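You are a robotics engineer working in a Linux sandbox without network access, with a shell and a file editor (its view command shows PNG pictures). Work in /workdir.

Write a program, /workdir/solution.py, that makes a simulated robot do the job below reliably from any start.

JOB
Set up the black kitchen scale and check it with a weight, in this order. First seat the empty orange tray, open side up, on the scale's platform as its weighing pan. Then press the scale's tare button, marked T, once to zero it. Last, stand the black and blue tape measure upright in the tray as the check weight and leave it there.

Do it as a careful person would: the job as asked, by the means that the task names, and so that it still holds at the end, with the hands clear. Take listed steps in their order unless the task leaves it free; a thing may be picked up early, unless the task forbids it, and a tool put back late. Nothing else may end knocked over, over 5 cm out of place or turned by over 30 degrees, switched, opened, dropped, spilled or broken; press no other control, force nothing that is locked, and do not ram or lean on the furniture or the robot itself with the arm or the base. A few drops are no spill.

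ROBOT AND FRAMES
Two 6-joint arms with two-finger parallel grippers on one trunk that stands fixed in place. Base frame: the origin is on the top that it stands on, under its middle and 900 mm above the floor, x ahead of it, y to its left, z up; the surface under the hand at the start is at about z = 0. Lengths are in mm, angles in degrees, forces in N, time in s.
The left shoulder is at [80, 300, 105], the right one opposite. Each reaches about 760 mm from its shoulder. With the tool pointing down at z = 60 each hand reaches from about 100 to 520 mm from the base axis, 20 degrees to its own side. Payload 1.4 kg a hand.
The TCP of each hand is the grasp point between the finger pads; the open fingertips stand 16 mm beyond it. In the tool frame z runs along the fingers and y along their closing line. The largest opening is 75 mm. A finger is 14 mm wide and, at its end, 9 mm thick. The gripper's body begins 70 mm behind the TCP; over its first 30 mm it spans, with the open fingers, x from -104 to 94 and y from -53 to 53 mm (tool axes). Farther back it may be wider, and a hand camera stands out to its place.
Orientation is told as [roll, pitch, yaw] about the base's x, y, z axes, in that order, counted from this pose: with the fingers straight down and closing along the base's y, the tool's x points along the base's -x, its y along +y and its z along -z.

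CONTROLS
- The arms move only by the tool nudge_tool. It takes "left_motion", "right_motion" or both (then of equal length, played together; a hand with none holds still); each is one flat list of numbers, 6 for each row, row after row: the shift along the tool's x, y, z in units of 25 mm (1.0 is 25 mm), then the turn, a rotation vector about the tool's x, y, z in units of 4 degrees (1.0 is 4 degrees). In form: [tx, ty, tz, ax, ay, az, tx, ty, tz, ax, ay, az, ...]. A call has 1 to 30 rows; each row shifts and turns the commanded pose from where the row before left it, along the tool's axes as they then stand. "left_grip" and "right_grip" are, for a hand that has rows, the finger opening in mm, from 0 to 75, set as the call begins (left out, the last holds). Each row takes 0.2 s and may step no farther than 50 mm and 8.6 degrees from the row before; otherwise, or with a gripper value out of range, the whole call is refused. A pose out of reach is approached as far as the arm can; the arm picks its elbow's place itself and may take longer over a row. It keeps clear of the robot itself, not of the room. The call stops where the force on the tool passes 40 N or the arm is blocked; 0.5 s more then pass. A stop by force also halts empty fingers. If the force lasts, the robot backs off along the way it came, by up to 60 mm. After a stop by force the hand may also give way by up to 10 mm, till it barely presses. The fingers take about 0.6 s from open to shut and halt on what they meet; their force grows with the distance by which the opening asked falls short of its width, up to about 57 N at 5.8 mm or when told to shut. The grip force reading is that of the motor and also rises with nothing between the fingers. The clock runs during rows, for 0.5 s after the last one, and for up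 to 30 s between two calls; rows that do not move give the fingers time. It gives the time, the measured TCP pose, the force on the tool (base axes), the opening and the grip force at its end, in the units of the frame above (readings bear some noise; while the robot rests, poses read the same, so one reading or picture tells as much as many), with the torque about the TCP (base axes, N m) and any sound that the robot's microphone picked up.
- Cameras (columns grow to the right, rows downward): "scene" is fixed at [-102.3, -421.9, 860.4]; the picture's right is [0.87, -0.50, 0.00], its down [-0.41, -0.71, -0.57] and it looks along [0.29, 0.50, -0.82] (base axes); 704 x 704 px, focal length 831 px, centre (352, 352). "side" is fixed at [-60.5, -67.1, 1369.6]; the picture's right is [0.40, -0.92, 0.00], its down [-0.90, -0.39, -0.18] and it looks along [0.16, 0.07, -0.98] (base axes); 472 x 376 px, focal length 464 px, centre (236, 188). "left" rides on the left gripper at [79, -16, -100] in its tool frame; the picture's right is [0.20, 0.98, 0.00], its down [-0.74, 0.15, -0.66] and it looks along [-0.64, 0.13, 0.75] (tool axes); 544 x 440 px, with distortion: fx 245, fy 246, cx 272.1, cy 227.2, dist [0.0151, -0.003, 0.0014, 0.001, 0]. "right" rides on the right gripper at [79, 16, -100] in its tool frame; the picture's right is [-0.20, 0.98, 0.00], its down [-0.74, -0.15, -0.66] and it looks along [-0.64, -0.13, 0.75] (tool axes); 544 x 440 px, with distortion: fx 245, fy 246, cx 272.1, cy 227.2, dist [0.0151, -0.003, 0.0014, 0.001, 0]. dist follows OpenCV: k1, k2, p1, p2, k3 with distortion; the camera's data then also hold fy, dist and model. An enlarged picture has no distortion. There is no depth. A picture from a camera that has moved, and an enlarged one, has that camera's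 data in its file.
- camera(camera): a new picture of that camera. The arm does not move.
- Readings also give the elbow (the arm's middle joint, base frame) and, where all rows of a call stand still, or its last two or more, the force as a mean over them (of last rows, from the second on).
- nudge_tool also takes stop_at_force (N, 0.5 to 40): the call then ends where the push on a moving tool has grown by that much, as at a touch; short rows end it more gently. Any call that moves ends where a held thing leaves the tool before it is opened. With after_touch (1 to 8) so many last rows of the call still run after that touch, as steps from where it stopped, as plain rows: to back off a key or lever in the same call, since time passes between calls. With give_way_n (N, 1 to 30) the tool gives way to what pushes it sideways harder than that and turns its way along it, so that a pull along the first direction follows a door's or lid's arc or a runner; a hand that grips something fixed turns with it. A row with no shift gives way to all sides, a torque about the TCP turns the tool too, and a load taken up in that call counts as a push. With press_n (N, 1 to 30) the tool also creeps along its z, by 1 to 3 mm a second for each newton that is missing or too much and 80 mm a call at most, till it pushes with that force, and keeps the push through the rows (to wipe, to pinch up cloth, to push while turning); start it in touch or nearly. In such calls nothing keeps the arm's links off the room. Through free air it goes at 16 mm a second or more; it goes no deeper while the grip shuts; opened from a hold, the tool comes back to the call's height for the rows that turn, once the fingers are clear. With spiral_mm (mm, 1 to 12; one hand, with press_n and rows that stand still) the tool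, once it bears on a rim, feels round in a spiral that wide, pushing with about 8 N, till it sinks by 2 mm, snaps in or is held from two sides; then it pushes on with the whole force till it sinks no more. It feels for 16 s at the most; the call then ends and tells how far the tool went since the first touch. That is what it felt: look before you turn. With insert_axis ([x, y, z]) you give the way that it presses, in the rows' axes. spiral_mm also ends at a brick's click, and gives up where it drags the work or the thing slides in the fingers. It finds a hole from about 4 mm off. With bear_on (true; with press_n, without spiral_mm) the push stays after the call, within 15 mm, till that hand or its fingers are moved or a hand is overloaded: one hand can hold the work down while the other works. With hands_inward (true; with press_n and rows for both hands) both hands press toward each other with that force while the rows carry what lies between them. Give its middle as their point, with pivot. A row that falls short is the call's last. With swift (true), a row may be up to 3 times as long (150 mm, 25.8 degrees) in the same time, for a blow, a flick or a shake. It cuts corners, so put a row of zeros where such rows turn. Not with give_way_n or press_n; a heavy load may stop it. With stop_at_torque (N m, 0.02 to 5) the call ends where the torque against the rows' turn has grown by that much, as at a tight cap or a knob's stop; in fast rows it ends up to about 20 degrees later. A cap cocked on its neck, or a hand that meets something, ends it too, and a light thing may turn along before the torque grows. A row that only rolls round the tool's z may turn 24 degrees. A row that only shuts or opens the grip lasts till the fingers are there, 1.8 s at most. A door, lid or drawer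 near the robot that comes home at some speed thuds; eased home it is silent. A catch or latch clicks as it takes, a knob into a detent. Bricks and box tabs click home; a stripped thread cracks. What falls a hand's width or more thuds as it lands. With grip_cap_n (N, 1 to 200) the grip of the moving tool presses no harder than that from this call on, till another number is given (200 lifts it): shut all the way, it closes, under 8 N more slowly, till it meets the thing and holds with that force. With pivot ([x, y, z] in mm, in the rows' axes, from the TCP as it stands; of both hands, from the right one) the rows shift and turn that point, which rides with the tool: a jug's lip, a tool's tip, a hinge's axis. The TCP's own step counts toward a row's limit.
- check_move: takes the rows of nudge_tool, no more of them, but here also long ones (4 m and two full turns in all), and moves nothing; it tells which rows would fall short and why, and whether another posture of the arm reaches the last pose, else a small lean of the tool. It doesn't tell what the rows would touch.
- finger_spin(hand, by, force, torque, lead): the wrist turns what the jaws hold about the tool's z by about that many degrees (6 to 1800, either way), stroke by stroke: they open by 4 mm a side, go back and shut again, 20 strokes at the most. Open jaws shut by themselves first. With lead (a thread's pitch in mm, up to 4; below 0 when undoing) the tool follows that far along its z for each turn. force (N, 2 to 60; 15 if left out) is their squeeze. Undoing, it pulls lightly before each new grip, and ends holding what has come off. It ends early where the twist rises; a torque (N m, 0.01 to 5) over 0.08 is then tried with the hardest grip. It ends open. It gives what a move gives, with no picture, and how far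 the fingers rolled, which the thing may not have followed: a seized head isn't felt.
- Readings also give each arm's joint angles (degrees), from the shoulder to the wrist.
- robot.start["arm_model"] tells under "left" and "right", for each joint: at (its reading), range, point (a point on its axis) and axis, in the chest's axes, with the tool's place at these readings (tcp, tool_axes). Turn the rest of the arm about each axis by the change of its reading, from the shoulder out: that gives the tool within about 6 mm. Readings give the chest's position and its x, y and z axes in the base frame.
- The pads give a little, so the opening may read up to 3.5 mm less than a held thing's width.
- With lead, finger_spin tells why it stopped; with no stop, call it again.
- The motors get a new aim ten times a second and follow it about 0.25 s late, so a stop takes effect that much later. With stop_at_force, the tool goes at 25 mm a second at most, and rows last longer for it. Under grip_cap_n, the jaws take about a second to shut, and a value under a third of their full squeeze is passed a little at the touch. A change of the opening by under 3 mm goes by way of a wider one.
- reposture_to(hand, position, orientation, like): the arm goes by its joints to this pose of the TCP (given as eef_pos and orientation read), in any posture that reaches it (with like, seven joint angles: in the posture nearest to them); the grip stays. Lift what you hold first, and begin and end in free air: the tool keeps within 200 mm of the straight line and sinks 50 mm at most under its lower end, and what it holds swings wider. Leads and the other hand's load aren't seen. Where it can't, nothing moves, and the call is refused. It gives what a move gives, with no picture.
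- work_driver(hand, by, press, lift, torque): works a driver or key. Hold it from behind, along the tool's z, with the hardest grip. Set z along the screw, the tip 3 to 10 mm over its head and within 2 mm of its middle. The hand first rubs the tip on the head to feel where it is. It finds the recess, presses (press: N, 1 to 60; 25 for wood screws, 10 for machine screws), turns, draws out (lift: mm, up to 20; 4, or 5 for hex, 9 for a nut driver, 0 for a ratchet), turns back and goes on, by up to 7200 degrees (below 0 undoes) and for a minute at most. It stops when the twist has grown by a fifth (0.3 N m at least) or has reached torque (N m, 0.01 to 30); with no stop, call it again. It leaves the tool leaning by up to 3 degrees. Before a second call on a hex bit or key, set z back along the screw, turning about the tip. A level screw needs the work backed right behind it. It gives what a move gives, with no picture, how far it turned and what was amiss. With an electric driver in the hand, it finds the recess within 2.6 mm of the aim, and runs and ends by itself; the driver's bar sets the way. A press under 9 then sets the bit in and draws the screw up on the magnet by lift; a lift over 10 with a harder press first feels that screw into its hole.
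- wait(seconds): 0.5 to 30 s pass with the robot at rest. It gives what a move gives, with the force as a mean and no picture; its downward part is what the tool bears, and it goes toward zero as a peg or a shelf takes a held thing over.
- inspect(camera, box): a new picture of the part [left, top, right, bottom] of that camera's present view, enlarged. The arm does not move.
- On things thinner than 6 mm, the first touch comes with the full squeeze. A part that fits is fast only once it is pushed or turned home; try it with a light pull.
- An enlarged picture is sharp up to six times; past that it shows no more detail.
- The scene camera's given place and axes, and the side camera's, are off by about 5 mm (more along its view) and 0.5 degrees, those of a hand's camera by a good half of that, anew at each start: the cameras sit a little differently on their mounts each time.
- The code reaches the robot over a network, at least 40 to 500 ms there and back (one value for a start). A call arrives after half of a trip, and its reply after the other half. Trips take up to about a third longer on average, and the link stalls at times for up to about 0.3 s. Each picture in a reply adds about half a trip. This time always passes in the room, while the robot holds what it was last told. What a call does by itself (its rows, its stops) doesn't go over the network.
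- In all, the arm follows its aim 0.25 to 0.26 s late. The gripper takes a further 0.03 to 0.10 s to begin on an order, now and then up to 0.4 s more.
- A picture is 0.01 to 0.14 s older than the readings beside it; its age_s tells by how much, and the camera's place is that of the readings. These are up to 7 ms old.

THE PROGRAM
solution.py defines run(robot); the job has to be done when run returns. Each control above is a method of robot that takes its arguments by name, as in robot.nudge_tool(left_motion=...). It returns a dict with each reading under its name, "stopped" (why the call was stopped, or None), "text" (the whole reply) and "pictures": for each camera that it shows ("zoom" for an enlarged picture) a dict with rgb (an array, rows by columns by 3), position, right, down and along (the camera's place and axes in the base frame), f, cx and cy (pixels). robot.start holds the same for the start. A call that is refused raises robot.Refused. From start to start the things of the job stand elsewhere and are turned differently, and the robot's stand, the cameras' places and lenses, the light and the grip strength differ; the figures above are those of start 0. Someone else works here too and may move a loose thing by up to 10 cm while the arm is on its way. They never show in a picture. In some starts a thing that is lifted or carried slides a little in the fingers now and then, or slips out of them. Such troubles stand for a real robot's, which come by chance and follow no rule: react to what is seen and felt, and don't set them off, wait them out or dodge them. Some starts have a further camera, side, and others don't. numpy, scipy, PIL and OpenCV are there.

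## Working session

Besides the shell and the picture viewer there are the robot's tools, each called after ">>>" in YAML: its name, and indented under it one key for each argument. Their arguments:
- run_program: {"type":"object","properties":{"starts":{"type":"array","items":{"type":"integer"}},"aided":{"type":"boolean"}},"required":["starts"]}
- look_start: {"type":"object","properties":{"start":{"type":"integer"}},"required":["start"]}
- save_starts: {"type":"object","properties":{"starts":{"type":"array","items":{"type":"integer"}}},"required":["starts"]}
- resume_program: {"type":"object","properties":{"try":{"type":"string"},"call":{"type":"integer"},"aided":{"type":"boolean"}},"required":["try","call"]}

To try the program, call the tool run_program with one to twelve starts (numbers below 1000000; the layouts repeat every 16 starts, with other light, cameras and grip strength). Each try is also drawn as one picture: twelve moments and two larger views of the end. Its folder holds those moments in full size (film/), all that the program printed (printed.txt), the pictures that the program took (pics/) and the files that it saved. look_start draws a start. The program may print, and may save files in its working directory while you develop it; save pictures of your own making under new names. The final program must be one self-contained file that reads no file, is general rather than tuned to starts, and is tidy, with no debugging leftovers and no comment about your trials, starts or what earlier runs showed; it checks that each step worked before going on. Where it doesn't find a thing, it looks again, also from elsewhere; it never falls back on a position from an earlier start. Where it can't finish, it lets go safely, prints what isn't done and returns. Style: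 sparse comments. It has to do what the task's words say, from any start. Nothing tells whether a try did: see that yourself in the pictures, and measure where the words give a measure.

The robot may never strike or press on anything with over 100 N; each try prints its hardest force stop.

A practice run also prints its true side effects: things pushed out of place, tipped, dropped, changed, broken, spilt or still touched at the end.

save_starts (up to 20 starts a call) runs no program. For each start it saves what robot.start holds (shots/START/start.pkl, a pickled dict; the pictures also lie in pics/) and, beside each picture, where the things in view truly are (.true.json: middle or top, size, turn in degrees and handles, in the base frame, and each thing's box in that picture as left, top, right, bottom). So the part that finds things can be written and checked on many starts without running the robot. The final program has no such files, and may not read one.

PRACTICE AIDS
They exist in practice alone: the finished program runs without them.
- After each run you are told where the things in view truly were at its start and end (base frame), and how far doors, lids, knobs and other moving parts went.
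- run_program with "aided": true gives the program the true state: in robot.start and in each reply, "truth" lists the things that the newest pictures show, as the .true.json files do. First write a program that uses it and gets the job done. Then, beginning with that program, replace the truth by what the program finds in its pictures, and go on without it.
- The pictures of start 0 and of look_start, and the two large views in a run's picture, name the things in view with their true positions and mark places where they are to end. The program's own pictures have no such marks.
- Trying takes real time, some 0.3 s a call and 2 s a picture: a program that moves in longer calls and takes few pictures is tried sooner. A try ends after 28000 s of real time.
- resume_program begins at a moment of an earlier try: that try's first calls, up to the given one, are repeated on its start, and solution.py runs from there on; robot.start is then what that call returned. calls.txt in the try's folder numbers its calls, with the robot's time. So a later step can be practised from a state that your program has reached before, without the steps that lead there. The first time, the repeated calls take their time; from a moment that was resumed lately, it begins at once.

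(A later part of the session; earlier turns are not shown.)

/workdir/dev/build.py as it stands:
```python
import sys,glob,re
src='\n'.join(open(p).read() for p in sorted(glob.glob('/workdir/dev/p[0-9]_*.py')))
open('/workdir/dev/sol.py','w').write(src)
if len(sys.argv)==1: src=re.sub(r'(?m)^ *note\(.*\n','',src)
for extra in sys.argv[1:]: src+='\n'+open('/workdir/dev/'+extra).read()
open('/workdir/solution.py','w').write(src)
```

```bash
cd /workdir/dev; ls; wc -l p*.py
```

```text
after.sh
base0.py
base1.py
brief.sh
build.py
calls.py
col.py
e.py
e1.py
ed.py
exp1.py
exp2.py
exp3.py
exp4.py
exp5.py
exp6.py
exp7.py
exp8.py
exp9.py
final_024.py
final_027.py
final_033.py
fitq.py
fits.py
hook.py
kin.py
map0.png
map18.png
mosaic.py
moved.py
old
p1_geom.py
p2_vision.py
p3_motion.py
p4_cell.py
p5_plan.py
p6_job.py
probe.py
rectp.py
replay.py
sheet.py
shots.py
sol.py
t_310.py
t_420.py
t_421.py
t_a.py
t_b.py
t_f.py
t_f2.py
t_f3.py
t_f4.py
t_g.py
t_g2.py
t_hand.py
t_ly2.py
t_lying.py
t_mast.py
t_nb.py
t_off.py
t_oracle.py
t_plan.py
t_press.py
t_probe.py
t_probe2.py
t_probe3.py
t_probe4.py
t_r2.py
t_r3.py
t_r4.py
t_rand.py
t_reg.py
t_rel.py
t_s.py
t_scene.py
t_slip.py
t_w.py
t_x.py
t_y.py
t_z.py
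true_004.pkl
truepose.py
vis.py
  209 p1_geom.py
  369 p2_vision.py
  284 p3_motion.py
  172 p4_cell.py
  205 p5_plan.py
  269 p6_job.py
   21 probe.py
 1529 total
```

```bash
cd /workdir/dev; python3 build.py; cat p4_cell.py p5_plan.py p6_job.py
```

```text
# ---------------------------------------------------------------- finding the things

NEIGHBOURS = (JAR, GLUE_STICK)

# Scatter of a believed pose, along and about the base's axes.
EXACT = 0.5, 0.5, 0.5, 0.3, 0.3, 0.3
CLOSE = 2.5, 2.5, 0.5, 0.4, 0.4, 2
ROUGH = 3.5, 3.5, 0.5, 0.4, 0.4, 1.5
UNKNOWN = 25, 25, 0.5, 0.4, 0.4, 15
ASKEW = 25, 25, 10, 10, 10, 15


class Cell:
    """The robot with its cameras, and what it knows of the bench."""

    def __init__(self, robot):
        self.robot, self.readings = robot, robot.start
        self.arms = [Arm(self, side) for side in SIDES]
        self.cameras = [name for name in ('scene', 'side') if name in robot.start['pictures']]
        self.aims, self.poses, self.spreads, self.vacated = {}, {}, {}, {}
        self.failed_grips, self.askew, self.dropped = [], set(), set()
        self.pressed, self.clicked, self.tared, self.looked_back = False, False, False, False

    def call(self, control, **arguments):
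        try:
            reply = getattr(self.robot, control)(**arguments)
        except self.robot.Refused as refusal:
            raise Setback(f'{control} was refused: {refusal}') from None
        if 'time_s' in reply:
            self.readings = reply
        return reply

    def fixed_view(self, camera, box=None, tone=None):
        """A picture of a fixed camera, whose place is corrected by where it shows the mast."""
        if box is None:
            picture = self.call('camera', camera=camera)['pictures'][camera]
        else:
            picture = self.call('inspect', camera=camera, box=box)['pictures']['zoom']
        view, robot = View(picture, tone), MAST_POLE + [p for arm in self.arms for p in arm.pieces(arm.joints)]
        if box is None and camera not in self.aims:
            clear = view.behind(robot, 4)
            ring = fit_fixed(clear, RING, match(clear, RING, UPRIGHT, 26, [0])[1])
            note('ring', camera, RING, 0, ring, clear)
            if convincing(RING, ring):
                self.aims[camera] = shift(*-place(ring.pose))
        view.pose = self.aims.get(camera, UPRIGHT) @ view.pose
        return view.behind(robot, 4)

    def among_others(self, view, model):
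        others = {SCALE: (TRAY, TAPE, JAR, RING), TRAY: (TAPE, JAR, RING), TAPE: (JAR, RING), RING: (TAPE,)}.get(model, ())
        poses = {RING: UPRIGHT, **self.poses, **{arm.held: arm.load for arm in self.arms if arm.held}}
        return view.behind([p for m in others if m in poses for p in moved(poses[m], body(m))], 3)

    def covers(self, base, spot, margin=0.0):
        if base not in self.poses:
            return False
        x, y, _ = carry(inv(self.poses[base]), (spot[0], spot[1], 0))
        return abs(x) < base.solid.length / 2 + margin and abs(y) < base.solid.width / 2 + margin

    def resting(self, model, spot, stance):
        """The thing in that stance on whatever lies under the spot."""
        bases = {TRAY: {SCALE: SCALE.solid.height}, TAPE: {SCALE: SCALE.solid.height, TRAY: TRAY_FLOOR}}.get(model, {})
        return shift(spot[0], spot[1], sum(top for base, top in bases.items() if self.covers(base, spot))) @ stance

    def levelled(self, model, pose):
        stance = nearest_stance(model, pose)
        flat = pose @ inv(stance)
        return self.resting(model, place(flat), turn('z', heading(flat)) @ stance)

    def candidates(self, view, model, spots, reach):
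        found = [match(view, model, self.resting(model, spot, stance), reach, range(0, model.symmetry, 12))
                 for spot in spots for stance in model.stances]
        return [self.levelled(model, pose) for score, pose in sorted(found, key=lambda f: -f[0])[:3] if score > 0.25]

    def spot(self, camera, view, model):
        """Look for a thing in a fixed camera's picture, and make sure of it in an enlarged one."""
        whole = self.among_others(view, model)
        for pose in self.candidates(whole, model, likely_spots(whole, model, 6), 45):
            box = view.box(carry(pose, model.middle), model.radius + 45)
            if box:
                close = self.among_others(self.fixed_view(camera, box, view.tone), model)
                score, pose = match(close, model, pose, 15, range(0, model.symmetry, 6))
                found = fit_fixed(close, model, pose)
                note('fixed', camera, model, score, found, close)
                if score > 0.55 and convincing(model, found):
                    self.poses[model], self.spreads[model] = found.pose, ROUGH
                    return True
        return False

    def survey(self, models):
        """Find things with the fixed cameras; gives those that they don't show."""
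        missing = list(models)
        for camera in self.cameras:
            if missing:
                view = self.fixed_view(camera)
                missing = [model for model in missing if not self.spot(camera, view, model)]
        return missing

    def accept(self, arm, view, model, found):
        if model not in self.askew and model not in NEIGHBOURS:
            arm.learn(view, found)
        self.poses[model], self.spreads[model] = found.pose, CLOSE

    def track(self, arm, view, model):
        """Measure a thing in a hand's picture near where it was last seen; one that has fallen may rest askew."""
        close, known, spread = self.among_others(view, model), self.poses[model], ASKEW
        if model not in self.askew:
            known, spread = self.levelled(model, known), self.spreads[model]
        start = match(close, model, known, 60, range(-12, 13, 4) if model.symmetry > 1 else [0])[1]
        found = max((arm.measure(close, model, known, spread, s) for s in (known, start)), key=strength)
        if found.surprise > 25 and model not in self.askew:
            found = arm.measure(close, model, self.levelled(model, found.pose), UNKNOWN, found.pose)
        note('hand', arm.side, model, found.surprise, found, close)
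        if convincing(model, found, apart(found.pose, known)[0] < 25) and found.surprise < 25:
            self.accept(arm, view, model, found)
            return True
        return False

    def search(self, arm, view, model, spots, reach):
        """Look for a thing in a hand's picture in any stance, also resting askew on something."""
        close = self.among_others(view, model)
        starts = self.candidates(close, model, spots, reach)
        for spread in [UNKNOWN] * (model not in self.askew) + [ASKEW] * (model in (TRAY, TAPE)):
            fits = [arm.measure(close, model, start, spread, start) for start in starts]
            for found in sorted(fits, key=lambda f: -strength(f)):
                note('search', arm.side, model, found.surprise, found, close)
                if convincing(model, found) and found.surprise < 25:
                    if spread is ASKEW:
                        self.askew.add(model)
                    self.accept(arm, view, model, found)
                    return True
        return False

    def take_bearing(self, arm, view):
        """Learn the arm's offsets from the mast's ring."""
        close = self.among_others(view, RING)
        found = max((arm.measure(close, RING, UPRIGHT, EXACT, s) for s in (UPRIGHT, match(close, RING, UPRIGHT, 30, [0])[1])), key=strength)
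        note('bearing', arm.side, RING, found.surprise, found, close)
        if convincing(RING, found) and found.surprise < 25:
            arm.learn(view, found)

    def look(self, arm, *models):
        view = arm.view()
        if math.hypot(*place(arm.pose)) < 260:
            self.take_bearing(arm, view)
        for model in models:
            if not self.track(arm, view, model) and not self.search(arm, view, model, [place(self.poses[model])], 120):
                del self.poses[model]
                raise Setback(f'the {model.name} is not where it was')
        for neighbour in NEIGHBOURS:
            if neighbour not in self.poses:
                self.search(arm, view, neighbour, [s for s in likely_spots(view, neighbour, 3) if not self.covers(TRAY, s, 25)], 45)
            elif math.dist(place(self.poses[neighbour]), place(arm.pose)) < 260:
                self.track(arm, view, neighbour)
        return view

    def find(self, *models):
        """Locate whatever is not known: from the fixed cameras, then with the arms out of the way, then from the hands."""
        missing = self.survey(m for m in models if m not in self.poses)
        if missing and any([arm.park() for arm in self.arms]):
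            missing = self.survey(missing)
        for azimuth, arm in itertools.product((-10, -60, -95, 55, 110), self.arms):
            lookout = arm.tucked(azimuth * SIDES[arm.side])
            if missing and arm.route(lookout, OPEN):
                arm.travel(lookout, OPEN)
                view = arm.view()
                seen = [model for model in missing if self.search(arm, view, model, likely_spots(view, model), 45)]
                self.spreads.update(dict.fromkeys(seen, UNKNOWN))
                missing = self.survey(model for model in missing if model not in seen)
        if missing:
            raise Setback(f'the {missing[0].name} was not found')

# ---------------------------------------------------------------- planning

# A hold is the tool's pose in the thing's frame; the fingers come down at entry and go on to it from there.
Hold = namedtuple('Hold', 'pose entry gap cost')
# A seat is the thing's pose in the frame of base, or on the bench if that is None.
Seat = namedtuple('Seat', 'base pose cost')
Plan = namedtuple('Plan', 'score room arm hold seat')
# A station is a place for an empty hand to look or to press from.
Station = namedtuple('Station', 'score arm joints touch')
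CARRY_HEIGHT = 60.0
TIPS = -10, 10, -18, 18


def holds(model, pose):
    if model is TRAY:
        walls = (0, 53, 0), (180, 53, 0), (90, 73.5, 15), (270, 73.5, 15)
        spots = [(turn('z', yaw) @ shift(0, out, 31), 32.0, cost) for yaw, out, cost in walls]
    else:
        spots = [(shift(z=42), 68.0, 0), (shift(z=52), 54.0, 8), (shift(-8, 0, 44), 60.0, 8), (shift(8, 0, 44), 60.0, 8)]
        spots += [(shift(z=32.5) @ turn('x', angle) @ shift(z=9), OPEN, 10) for angle in (-90, 90)]
    ways = [(spot @ pointing(yaw, tilt), 0, gap, cost + 0.1 * abs(tilt))
            for spot, gap, cost in spots for yaw in (0, 180) for tilt in range(-10, 40, 5)]
    if model is TAPE:
        tilts = [(tilt, 38, 15) for tilt in range(-70, 75, 5)] + [(s * tilt, 20, 30) for s in (-1, 1) for tilt in range(85, 135, 10)]
        ways += [(shift(0, aside, 27) @ pointing(yaw, tilt) @ shift(z=-7), lead, OPEN, cost + 0.06 * aside ** 2)
                 for aside in (-10, -5, 0, 5, 10) for yaw in (90, 270) for tilt, lead, cost in tilts]
    return [Hold(T, shift(z=lead) @ T if lead else T, gap, cost) for T, lead, gap, cost in ways if lean(pose @ T) > 125]


def seats(model):
    """Where a thing is to end."""
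    if model is TRAY:
        return [Seat(SCALE, PLATFORM @ turn('z', yaw), 0 if yaw % 180 else 4) for yaw in range(0, 360, 90)]
    return [Seat(TRAY, shift(z=TRAY_FLOOR) @ turn('z', yaw), 3 * abs(math.sin(math.radians(yaw)))) for yaw in range(0, 360, 15)]


def stopovers(cell, model):
    """Bare places on the bench where a thing can be put down to be gripped anew; one where it has been is the last resort."""
    options = [Seat(None, cell.vacated[model], 70)] if model in cell.vacated else []
    if model is TAPE and TRAY in cell.vacated:
        spot = cell.vacated[TRAY]
        been = any(apart(spot, known[model])[0] < 60 for known in (cell.poses, cell.vacated) if model in known)
        options += [Seat(None, spot @ turn('z', yaw), 70 if been else 30) for yaw in range(0, 360, 30)]
    return options


def tipped(model, seat, hold, angle):
    """The seat tipped about the fingers' closing line onto an edge, from where the thing settles by itself."""
    pose = displaced(model, seat.pose, np.r_[0, 0, 0, angle * (seat.pose @ hold)[:3, 1]])
    return Seat(seat.base, shift(z=lowest(model, seat.pose) - lowest(model, pose)) @ pose, seat.cost + abs(angle))


def goal(cell, seat):
    return seat.pose if seat.base is None else cell.poses[seat.base] @ seat.pose


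def lifted(model, pose):
    """Where a carry begins or ends; the tape measure has to clear the tray's rim as well."""
    return shift(z=CARRY_HEIGHT - (lowest(model, pose) if model is TRAY else 0)) @ pose


def ease(arm, room, T, gap, backs=(90, 70, 50)):
    """Clearance at a working pose and on the way back from it along the fingers, and the pose at the end of that way."""
    q = arm.solve(T, 4)
    for back in backs if q is not None else ():
        hover = T @ shift(z=-back)
        up = arm.solve(hover, 4)
        if up is not None:
            return min(ROOMY, room.clearance(q, gap, True), room.clearance(up, gap, True)) - 0.1 * (backs[0] - back), hover
    return -math.inf, None


def carry_path(arm, model, hold, start, end, spare=0.0):
    """The lowest way with enough room from one pose of a held thing to another, if possible not over the tare button."""
    room, load = Room(arm, arm.cell.poses, model), moved(inv(hold), outline(model))
    a, b = place(start @ hold), place(end @ hold)
    across = np.cross(b - a, (0, 0, 1)) / max(math.dist(a[:2], b[:2]), 1)
    button = place(arm.cell.poses[SCALE] @ BUTTON)[:2] if SCALE in arm.cell.poses else np.full(2, math.inf)
    best = min(room.clearance(arm.joints, 30, load=load) - 3, 0) if arm.held else 0.0, None
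    for aside, up in itertools.product((0, 40, -40, 80, -80, 130, -130, 190, -190), (0, 25, 55)):
        if abs(aside) > 80 and best[0] > 5:
            break
        bend = aside * across + (0, 0, up)
        path = arm.glide(start @ hold, end @ hold, 22, (a + 0.25 * (b - a) + bend, a + 0.75 * (b - a) + bend), spare)
        if path:
            margin = min(ROOMY, *(room.clearance(q, 30, load=load) for q in path[:-1] or path))
            wide = min(math.dist(place(forward(arm.side, q) @ inv(hold))[:2], button) for q in path)
            strain = 1 + 0.2 * max(5 - min(map(arm.slack, path)), 0) + 0.006 * max(60 - wide, 0)
            best = max(best, ((margin - 0.08 * up - 0.03 * abs(aside)) / strain, path), key=lambda b: b[0])
    return best[1]


def placings(arm, room, model, hold, options, angles):
    """The seats that the hand reaches with this hold, each with its clearance."""
    options = [tipped(model, seat, hold.pose, angle) if angle else seat for seat in options for angle in angles]
    rated = [(ease(arm, room, goal(arm.cell, seat) @ hold.pose, hold.gap, (60, 50))[0], seat) for seat in options]
    return [(put, seat) for put, seat in rated if put > 0]


def room_to_pick(arm, room, pose, hold):
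    return min(ease(arm, room, pose @ T, hold.gap)[0] for T in (hold.pose, hold.entry))


def merit(pick, put):
    return min(pick, put) + 0.3 * (pick + put) + 10 * math.log(min(pick, put, 10) / 10)


def plans(cell, model, pose, options, angles):
    """Plans from the best down; the seats of a hold are rated only once it could be the best."""
< truncated lines 283-310 >
...re in zip(options, map(prospect, options)) if score > -40]


def choose(cell, model, options):
    """The best arm, hold and seat; a thing is set down tipped only if nothing else can be done."""
    start = lifted(model, cell.poses[model])
    for angles in (0,), TIPS:
        for plan in itertools.islice(plans(cell, model, cell.poses[model], options, angles), 30):
            if carry_path(plan.arm, model, plan.hold.pose, start, lifted(model, goal(cell, plan.seat)), 6):
                note('plan', plan.arm.side, model, plan.score, plan.room, plan, None)
                return plan
    cell.spreads[model] = UNKNOWN
    raise Setback(f'no way found to move the {model.name}')


def choose_seat(arm, gap, options):
    """The best seat for what the hand holds, as it holds it, and the way there."""
    cell, model = arm.cell, arm.held
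    rated = placings(arm, Room(arm, cell.poses, model), model, Hold(arm.hold, arm.hold, gap, 0), options, (0, *TIPS))
    for _, seat in sorted(rated, key=lambda r: r[1].cost - r[0] + 0.1 * apart(arm.load, goal(cell, r[1]))[1])[:8]:
        if carry_path(arm, model, arm.hold, arm.load, lifted(model, goal(cell, seat))):
            note('seat', seat.base, place(seat.pose), heading(seat.pose), lean(seat.pose))
            return seat
    raise Setback(f'no place found to put the {model.name} down')


def best_station(stations, gap):
    """The best station that its arm finds a way to, or None; of stations that are much alike only one is tried."""
    tried = []
    for station in sorted((s for s in stations if s.score > 0), key=lambda s: -s.score):
        if len(tried) < 8 and not any(s.arm is station.arm and np.abs(s.joints - station.joints).max() < 25 for s in tried):
            if station.arm.route(station.joints, gap):
                return station
            tried.append(station)
    return None


def viewpoint(cell, model, aslant=0):
    """A station for a clear look at a thing; the scale is seen from its front, turned by aslant."""
    middle, stations = shift(*carry(cell.poses[model], model.middle)), []
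    for arm in cell.arms:
        room, effort = Room(arm, cell.poses), 0.02 * math.dist(place(arm.pose), place(middle))
        for yaw, tilt in itertools.product(range(-180, 180, 15), range(0, 40, 5)):
            q = arm.solve(middle @ pointing(yaw, tilt) @ shift(0.25 * model.radius, 0, -130), 4)
            if q is not None:
                awry = abs((yaw - aslant - heading(cell.poses[model]) + 180) % 360 - 180) if model is SCALE else abs(q[5])
                stations.append(Station(min(room.clearance(q, OPEN), 40) + 20 - 0.3 * tilt - 0.2 * awry - effort, arm, q, None))
    station = best_station(stations, OPEN)
    if station is None:
        raise Setback(f'no hand can get a view of the {model.name}')
    return station


def press_station(cell):
    """A station over the tare button, with the tool's pose in the scale's frame when the shut fingertips touch it."""
    stations = []
    for arm in cell.arms:
        room, effort = Room(arm, cell.poses, SCALE), 0.02 * math.dist(place(arm.pose), place(cell.poses[SCALE]))
        for yaw, tilt in itertools.product(range(-180, 180, 15), range(0, 30, 5)):
            touch = BUTTON @ pointing(yaw, tilt) @ shift(-min(tilt, 5), 0, -FINGERTIP)
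            q = arm.solve(cell.poses[SCALE] @ touch @ shift(z=-50))
            if q is not None:
                score = ease(arm, room, cell.poses[SCALE] @ touch, 0, (70, 50))[0] + 10 - 0.3 * tilt - 0.12 * abs(yaw) - effort
                stations.append(Station(score, arm, q, touch))
    station = best_station(stations, 0)
    if station is None:
        raise Setback('no hand can get at the tare button')
    return station

# ---------------------------------------------------------------- the job

MOST_STEPS, MOST_REPEATS = 20, 5


def approach(cell, model, options):
    """Bring a hand close over a thing, planning anew whenever it turns out to lie elsewhere."""
    for _ in range(5):
        plan, planned = choose(cell, model, options), cell.poses[model]
        arm, hold = plan.arm, plan.hold
        near = hold.entry @ shift(z=-(42 if model is TRAY else 50 if hold.entry is hold.pose else 35))
        cell.failed_grips.append((arm, planned @ hold.pose))
        arm.travel(arm.solve(ease(arm, Room(arm, cell.poses, model), planned @ hold.entry, hold.gap)[1]), hold.gap)
        for close in (False, True):
            cell.look(arm, model)
            off, angle = apart(planned, cell.poses[model])
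            room = room_to_pick(arm, Room(arm, cell.poses, model), cell.poses[model], hold)
            if off > 25 or angle > 10 or room < min(plan.room - 2, 3):
                cell.failed_grips.pop()
                if close:
                    arm.withdraw()
                break
            arm.settle(cell.poses[model] @ near)
        else:
            return plan
    raise Setback(f'the {model.name} does not stay in place')


def pick(cell, model, options):
    plan = approach(cell, model, options)
    arm, hold = plan.arm, plan.hold
    if hold.entry is not hold.pose:
        arm.go(cell.poses[model] @ hold.entry, 6, stop_at_force=16)
        cell.look(arm, model)
        arm.settle(cell.poses[model] @ hold.entry, 1.0)
    pose, cell.spreads[model] = cell.poses[model], UNKNOWN
    arm.go(pose @ hold.pose, 6, stop_at_force=16)
    if apart(arm.pose, pose @ hold.pose)[0] > 8:
        raise Setback(f'the fingers did not get round the {model.name}')
    arm.grip(0)
    note('gripped', arm.gap, place(inv(pose) @ arm.pose))
    if arm.gap < LEAST_GAP[model]:
        raise Setback(f'the fingers missed the {model.name}')
    cell.failed_grips.pop()
    del cell.poses[model]
    if lean(pose) < 3 and place(pose)[2] < 3:
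        cell.vacated[model] = pose
    arm.held, arm.hold, arm.origin = model, inv(pose) @ arm.pose, pose
    arm.go(lifted(model, pose) @ arm.hold, 12)
    return plan


def check_hold(arm, view):
    """Measure how the tray sits in the fingers, where it may have slid or swung about their closing line."""
    def poses(x):
        return arm.pose @ shift(*x[:3]) @ twist(x[3:]) @ inv(arm.hold), view.pose
    starts = [(along, 0, out, 0, angle, 0) for along in (0, -15, 15) for out in (0, 10) for angle in (0, -15, 15)]
    found = max((fit(view, TRAY, poses, np.diag([12.0, 3, 8, 3, 15, 2]) ** 2, start) for start in starts),
                key=lambda f: strength(f) - 2 * f.surprise)
    note('held', arm.side, TRAY, f'{found.x} gap {arm.gap}', found, view)
    if convincing(TRAY, found, True):
        arm.hold = inv(found.pose) @ arm.pose


def put(cell, arm, gap, options, seat=None):
    """Carry the held thing to a seat, set it down there and let go."""
    model, arrived = arm.held, False
    for _ in range(5):
        view = arm.view() if model is TRAY or arrived and seat.base else None
        if model is TRAY:
            check_hold(arm, view)
        if arrived and seat.base and not cell.track(arm, view, seat.base):
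            cell.spreads[seat.base] = UNKNOWN
            raise Setback(f'the {seat.base.name} is not where it was')
        if seat is None or not placings(arm, Room(arm, cell.poses, model), model, Hold(arm.hold, arm.hold, gap, 0), [seat], (0,)):
            seat, arrived = choose_seat(arm, gap, options), False
        above = lifted(model, goal(cell, seat))
        if arrived and max(apart(arm.load, above)) < 25:
            break
        # The wrist sags anew as it tilts, so such a way is corrected more often.
        arm.follow(carry_path(arm, model, arm.hold, arm.load, above), chunk=7 if abs(lean(above) - lean(arm.load)) < 25 else 2)
        arrived = True
    else:
        raise Setback(f'the {model.name} does not stay in the fingers')
    end = goal(cell, seat) @ arm.hold
    arm.go(shift(z=16) @ end, 10)
    arm.lower(end if model is TRAY else shift(z=-7) @ end)
    note('set down', place(arm.load) - place(goal(cell, seat)), arm.reading('contact_force'))
    release(cell, arm, gap)


def release(cell, arm, gap):
    model = arm.held
    cell.poses[model], cell.spreads[model], arm.held = cell.levelled(model, arm.load), UNKNOWN, None
    arm.grip(gap)
    arm.withdraw()


def move(cell, model, options):
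    """Take a thing to one of these seats or, failing that, to a place where it can be gripped anew."""
    cell.dropped.discard(model)
    plan = pick(cell, model, options + stopovers(cell, model))
    put(cell, plan.arm, plan.hold.gap, options + stopovers(cell, model), plan.seat)
    cell.askew.discard(model)


def examine(cell, *models, aslant=0):
    """Go and look at things from close by."""
    _, arm, joints, _ = viewpoint(cell, models[0], aslant)
    if np.abs(joints - arm.joints).max() > 6 or arm.gap < OPEN - 10:
        arm.travel(joints, OPEN)
    return arm, cell.look(arm, *models)


def on_scale(cell):
    return [model for model in (SCALE, TRAY, TAPE) if model in cell.poses and cell.covers(SCALE, place(cell.poses[model]))]


def press(cell):
    _, arm, joints, touch = press_station(cell)
    arm.travel(joints, 0)
    for _ in range(4):
        cell.look(arm, SCALE, TRAY)
        if not tray_seated(cell, 13):
            cell.spreads[TRAY] = UNKNOWN
            raise Setback('the tray no longer sits on the platform')
        above = shift(z=14) @ cell.poses[SCALE] @ touch
        if apart(arm.pose, above)[0] < 8:
            break
        arm.go(above)
    else:
        raise Setback('the fingers do not come over the tare button')
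    arm.settle(above)
    note('above', place(arm.pose) - place(above))
    cell.pressed = True
    arm.nudge([arm.upward(-2.5)] * 11 + [arm.upward(10)] * 3, stop_at_force=8, after_touch=3)
    cell.clicked = 'click' in cell.readings['text']
    note('pressed', cell.clicked, place(arm.pose), [l for l in cell.readings['text'].split('\n') if 'touch' in l])
    arm.withdraw()


def tare(cell):
    """Press the button, and again only if the display shows that the press did not take."""
    if not cell.pressed:
        press(cell)
    shown = []
    for aslant in (0, 30, -30):
        arm, view = examine(cell, *on_scale(cell), aslant=aslant)
        box = view.box(carry(cell.poses[SCALE], DISPLAY.mean(0)), 50)
        shown.append(box and read_display(arm.view(box, view.tone), cell.poses[SCALE]))
        note('digits', shown)
        if shown[-1] == 1 or shown[-1] and not cell.clicked:
            break
    cell.tared = cell.pressed = 1 in shown or cell.clicked and not any(shown)
    if not cell.tared:
        raise Setback('the scale does not show zero')


def tray_seated(cell, slack=9):
    """Whether the tray sits on the platform; once the scale is zeroed, a somewhat larger offset is left alone."""
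    if TRAY not in cell.poses or SCALE not in cell.poses:
        return False
    pose, slack = inv(cell.poses[SCALE] @ PLATFORM) @ cell.poses[TRAY], 15 if cell.pressed else slack
    return math.hypot(*place(pose)) < slack and lean(pose) < 4 and abs((heading(pose) + 45) % 90 - 45) < slack


def tape_standing(cell):
    if TAPE not in cell.poses or TRAY not in cell.poses:
        return False
    pose = inv(cell.poses[TRAY]) @ cell.poses[TAPE]
    x, y, _ = np.abs(carry(pose, outline(TAPE)[0].points)).max(0)
    return lean(pose) < 10 and x < TRAY.solid.length / 2 + 3 and y < TRAY.solid.width / 2 + 3


def undone(cell):
    steps = (('the tray is not seated on the platform', tray_seated(cell)), ('the scale is not zeroed', cell.tared),
             ('the tape measure does not stand in the tray', tape_standing(cell)))
    return [text for text, done in steps if not done]


def free_hands(cell):
    """After a setback, put down what is still held and back the fingers off."""
    for arm in cell.arms:
        if arm.held and arm.gap >= LEAST_GAP[arm.held]:
            put(cell, arm, arm.gap + 25, stopovers(cell, arm.held) + [Seat(None, arm.origin, 50)])
        elif arm.held:
            cell.dropped.add(arm.held)
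            cell.askew |= cell.dropped & {TRAY}
            release(cell, arm, OPEN)
        elif place(arm.pose)[2] < 90:
            arm.grip(max(arm.gap, 32))
            arm.withdraw()


def look_back(cell):
    """With the arms out of the way, tell whether the fixed cameras show the work as it was left."""
    for arm in cell.arms:
        arm.park()
    left, cell.looked_back = dict(cell.poses), True
    if cell.survey((TRAY, TAPE)) or any(apart(left[model], cell.poses[model])[0] > 22 for model in (TRAY, TAPE)):
        cell.spreads[TRAY] = cell.spreads[TAPE] = UNKNOWN
        return False
    cell.poses = left
    return True


def advance(cell):
    """Check what is in doubt and take the next step; tells whether the job is done."""
    cell.find(SCALE, TRAY, *[TAPE] * cell.tared)
    if any(cell.spreads[model] is not CLOSE for model in on_scale(cell)):
        examine(cell, *on_scale(cell))
    for model in (TRAY, TAPE):
        if model in cell.poses and cell.spreads[model] is UNKNOWN:
            examine(cell, model)
    note('state', undone(cell), place(inv(cell.poses[SCALE] @ PLATFORM) @ cell.poses[TRAY]))
    if not tray_seated(cell) or TRAY in cell.dropped:
        if TAPE in cell.poses and cell.covers(TRAY, place(cell.poses[TAPE])):
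            move(cell, TAPE, laid_out(cell))
        else:
            # The zero is read again afterwards, unless the tape measure weighs on the scale.
            cell.tared = cell.tared and TAPE in on_scale(cell)
            move(cell, TRAY, seats(TRAY))
    elif not cell.tared:
        tare(cell)
    elif not tape_standing(cell) or TAPE in cell.dropped:
        move(cell, TAPE, seats(TAPE) + laid_out(cell))
    else:
        return cell.looked_back or look_back(cell)
    return False


def finish(cell):
    """Leave nothing in the fingers, and the arms out of the way."""
    for arm in cell.arms:
        with suppress(Setback):
            if arm.held:
                arm.lower(shift(z=-lowest(arm.held, arm.load)) @ arm.pose)
        with suppress(Setback):
            if arm.held:
                release(cell, arm, arm.gap + 25)
    for arm in cell.arms:
        with suppress(Setback):
            arm.park()


def run(robot):
    cell = Cell(robot)
    with suppress(Setback):
        for arm in cell.arms:
            arm.follow(arm.swing([arm.joints, arm.tucked(arm.joints[0]), arm.parking]), chunk=25)
        cell.survey((JAR, GLUE_STICK, SCALE, TRAY, TAPE))
    upset, setbacks = False, Counter()
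    for _ in range(MOST_STEPS):
        try:
            if upset:
                free_hands(cell)
                upset = False
            if advance(cell):
                break
        except Setback as setback:
            note('SETBACK', str(setback))
            print(f'Setback: {setback}.')
            upset = True
            setbacks[str(setback)] += 1
            if max(setbacks.values()) == MOST_REPEATS:
                break
    finish(cell)
    print('Not done: ' + '; '.join(undone(cell)) + '.' if undone(cell) else 'Done.')
```

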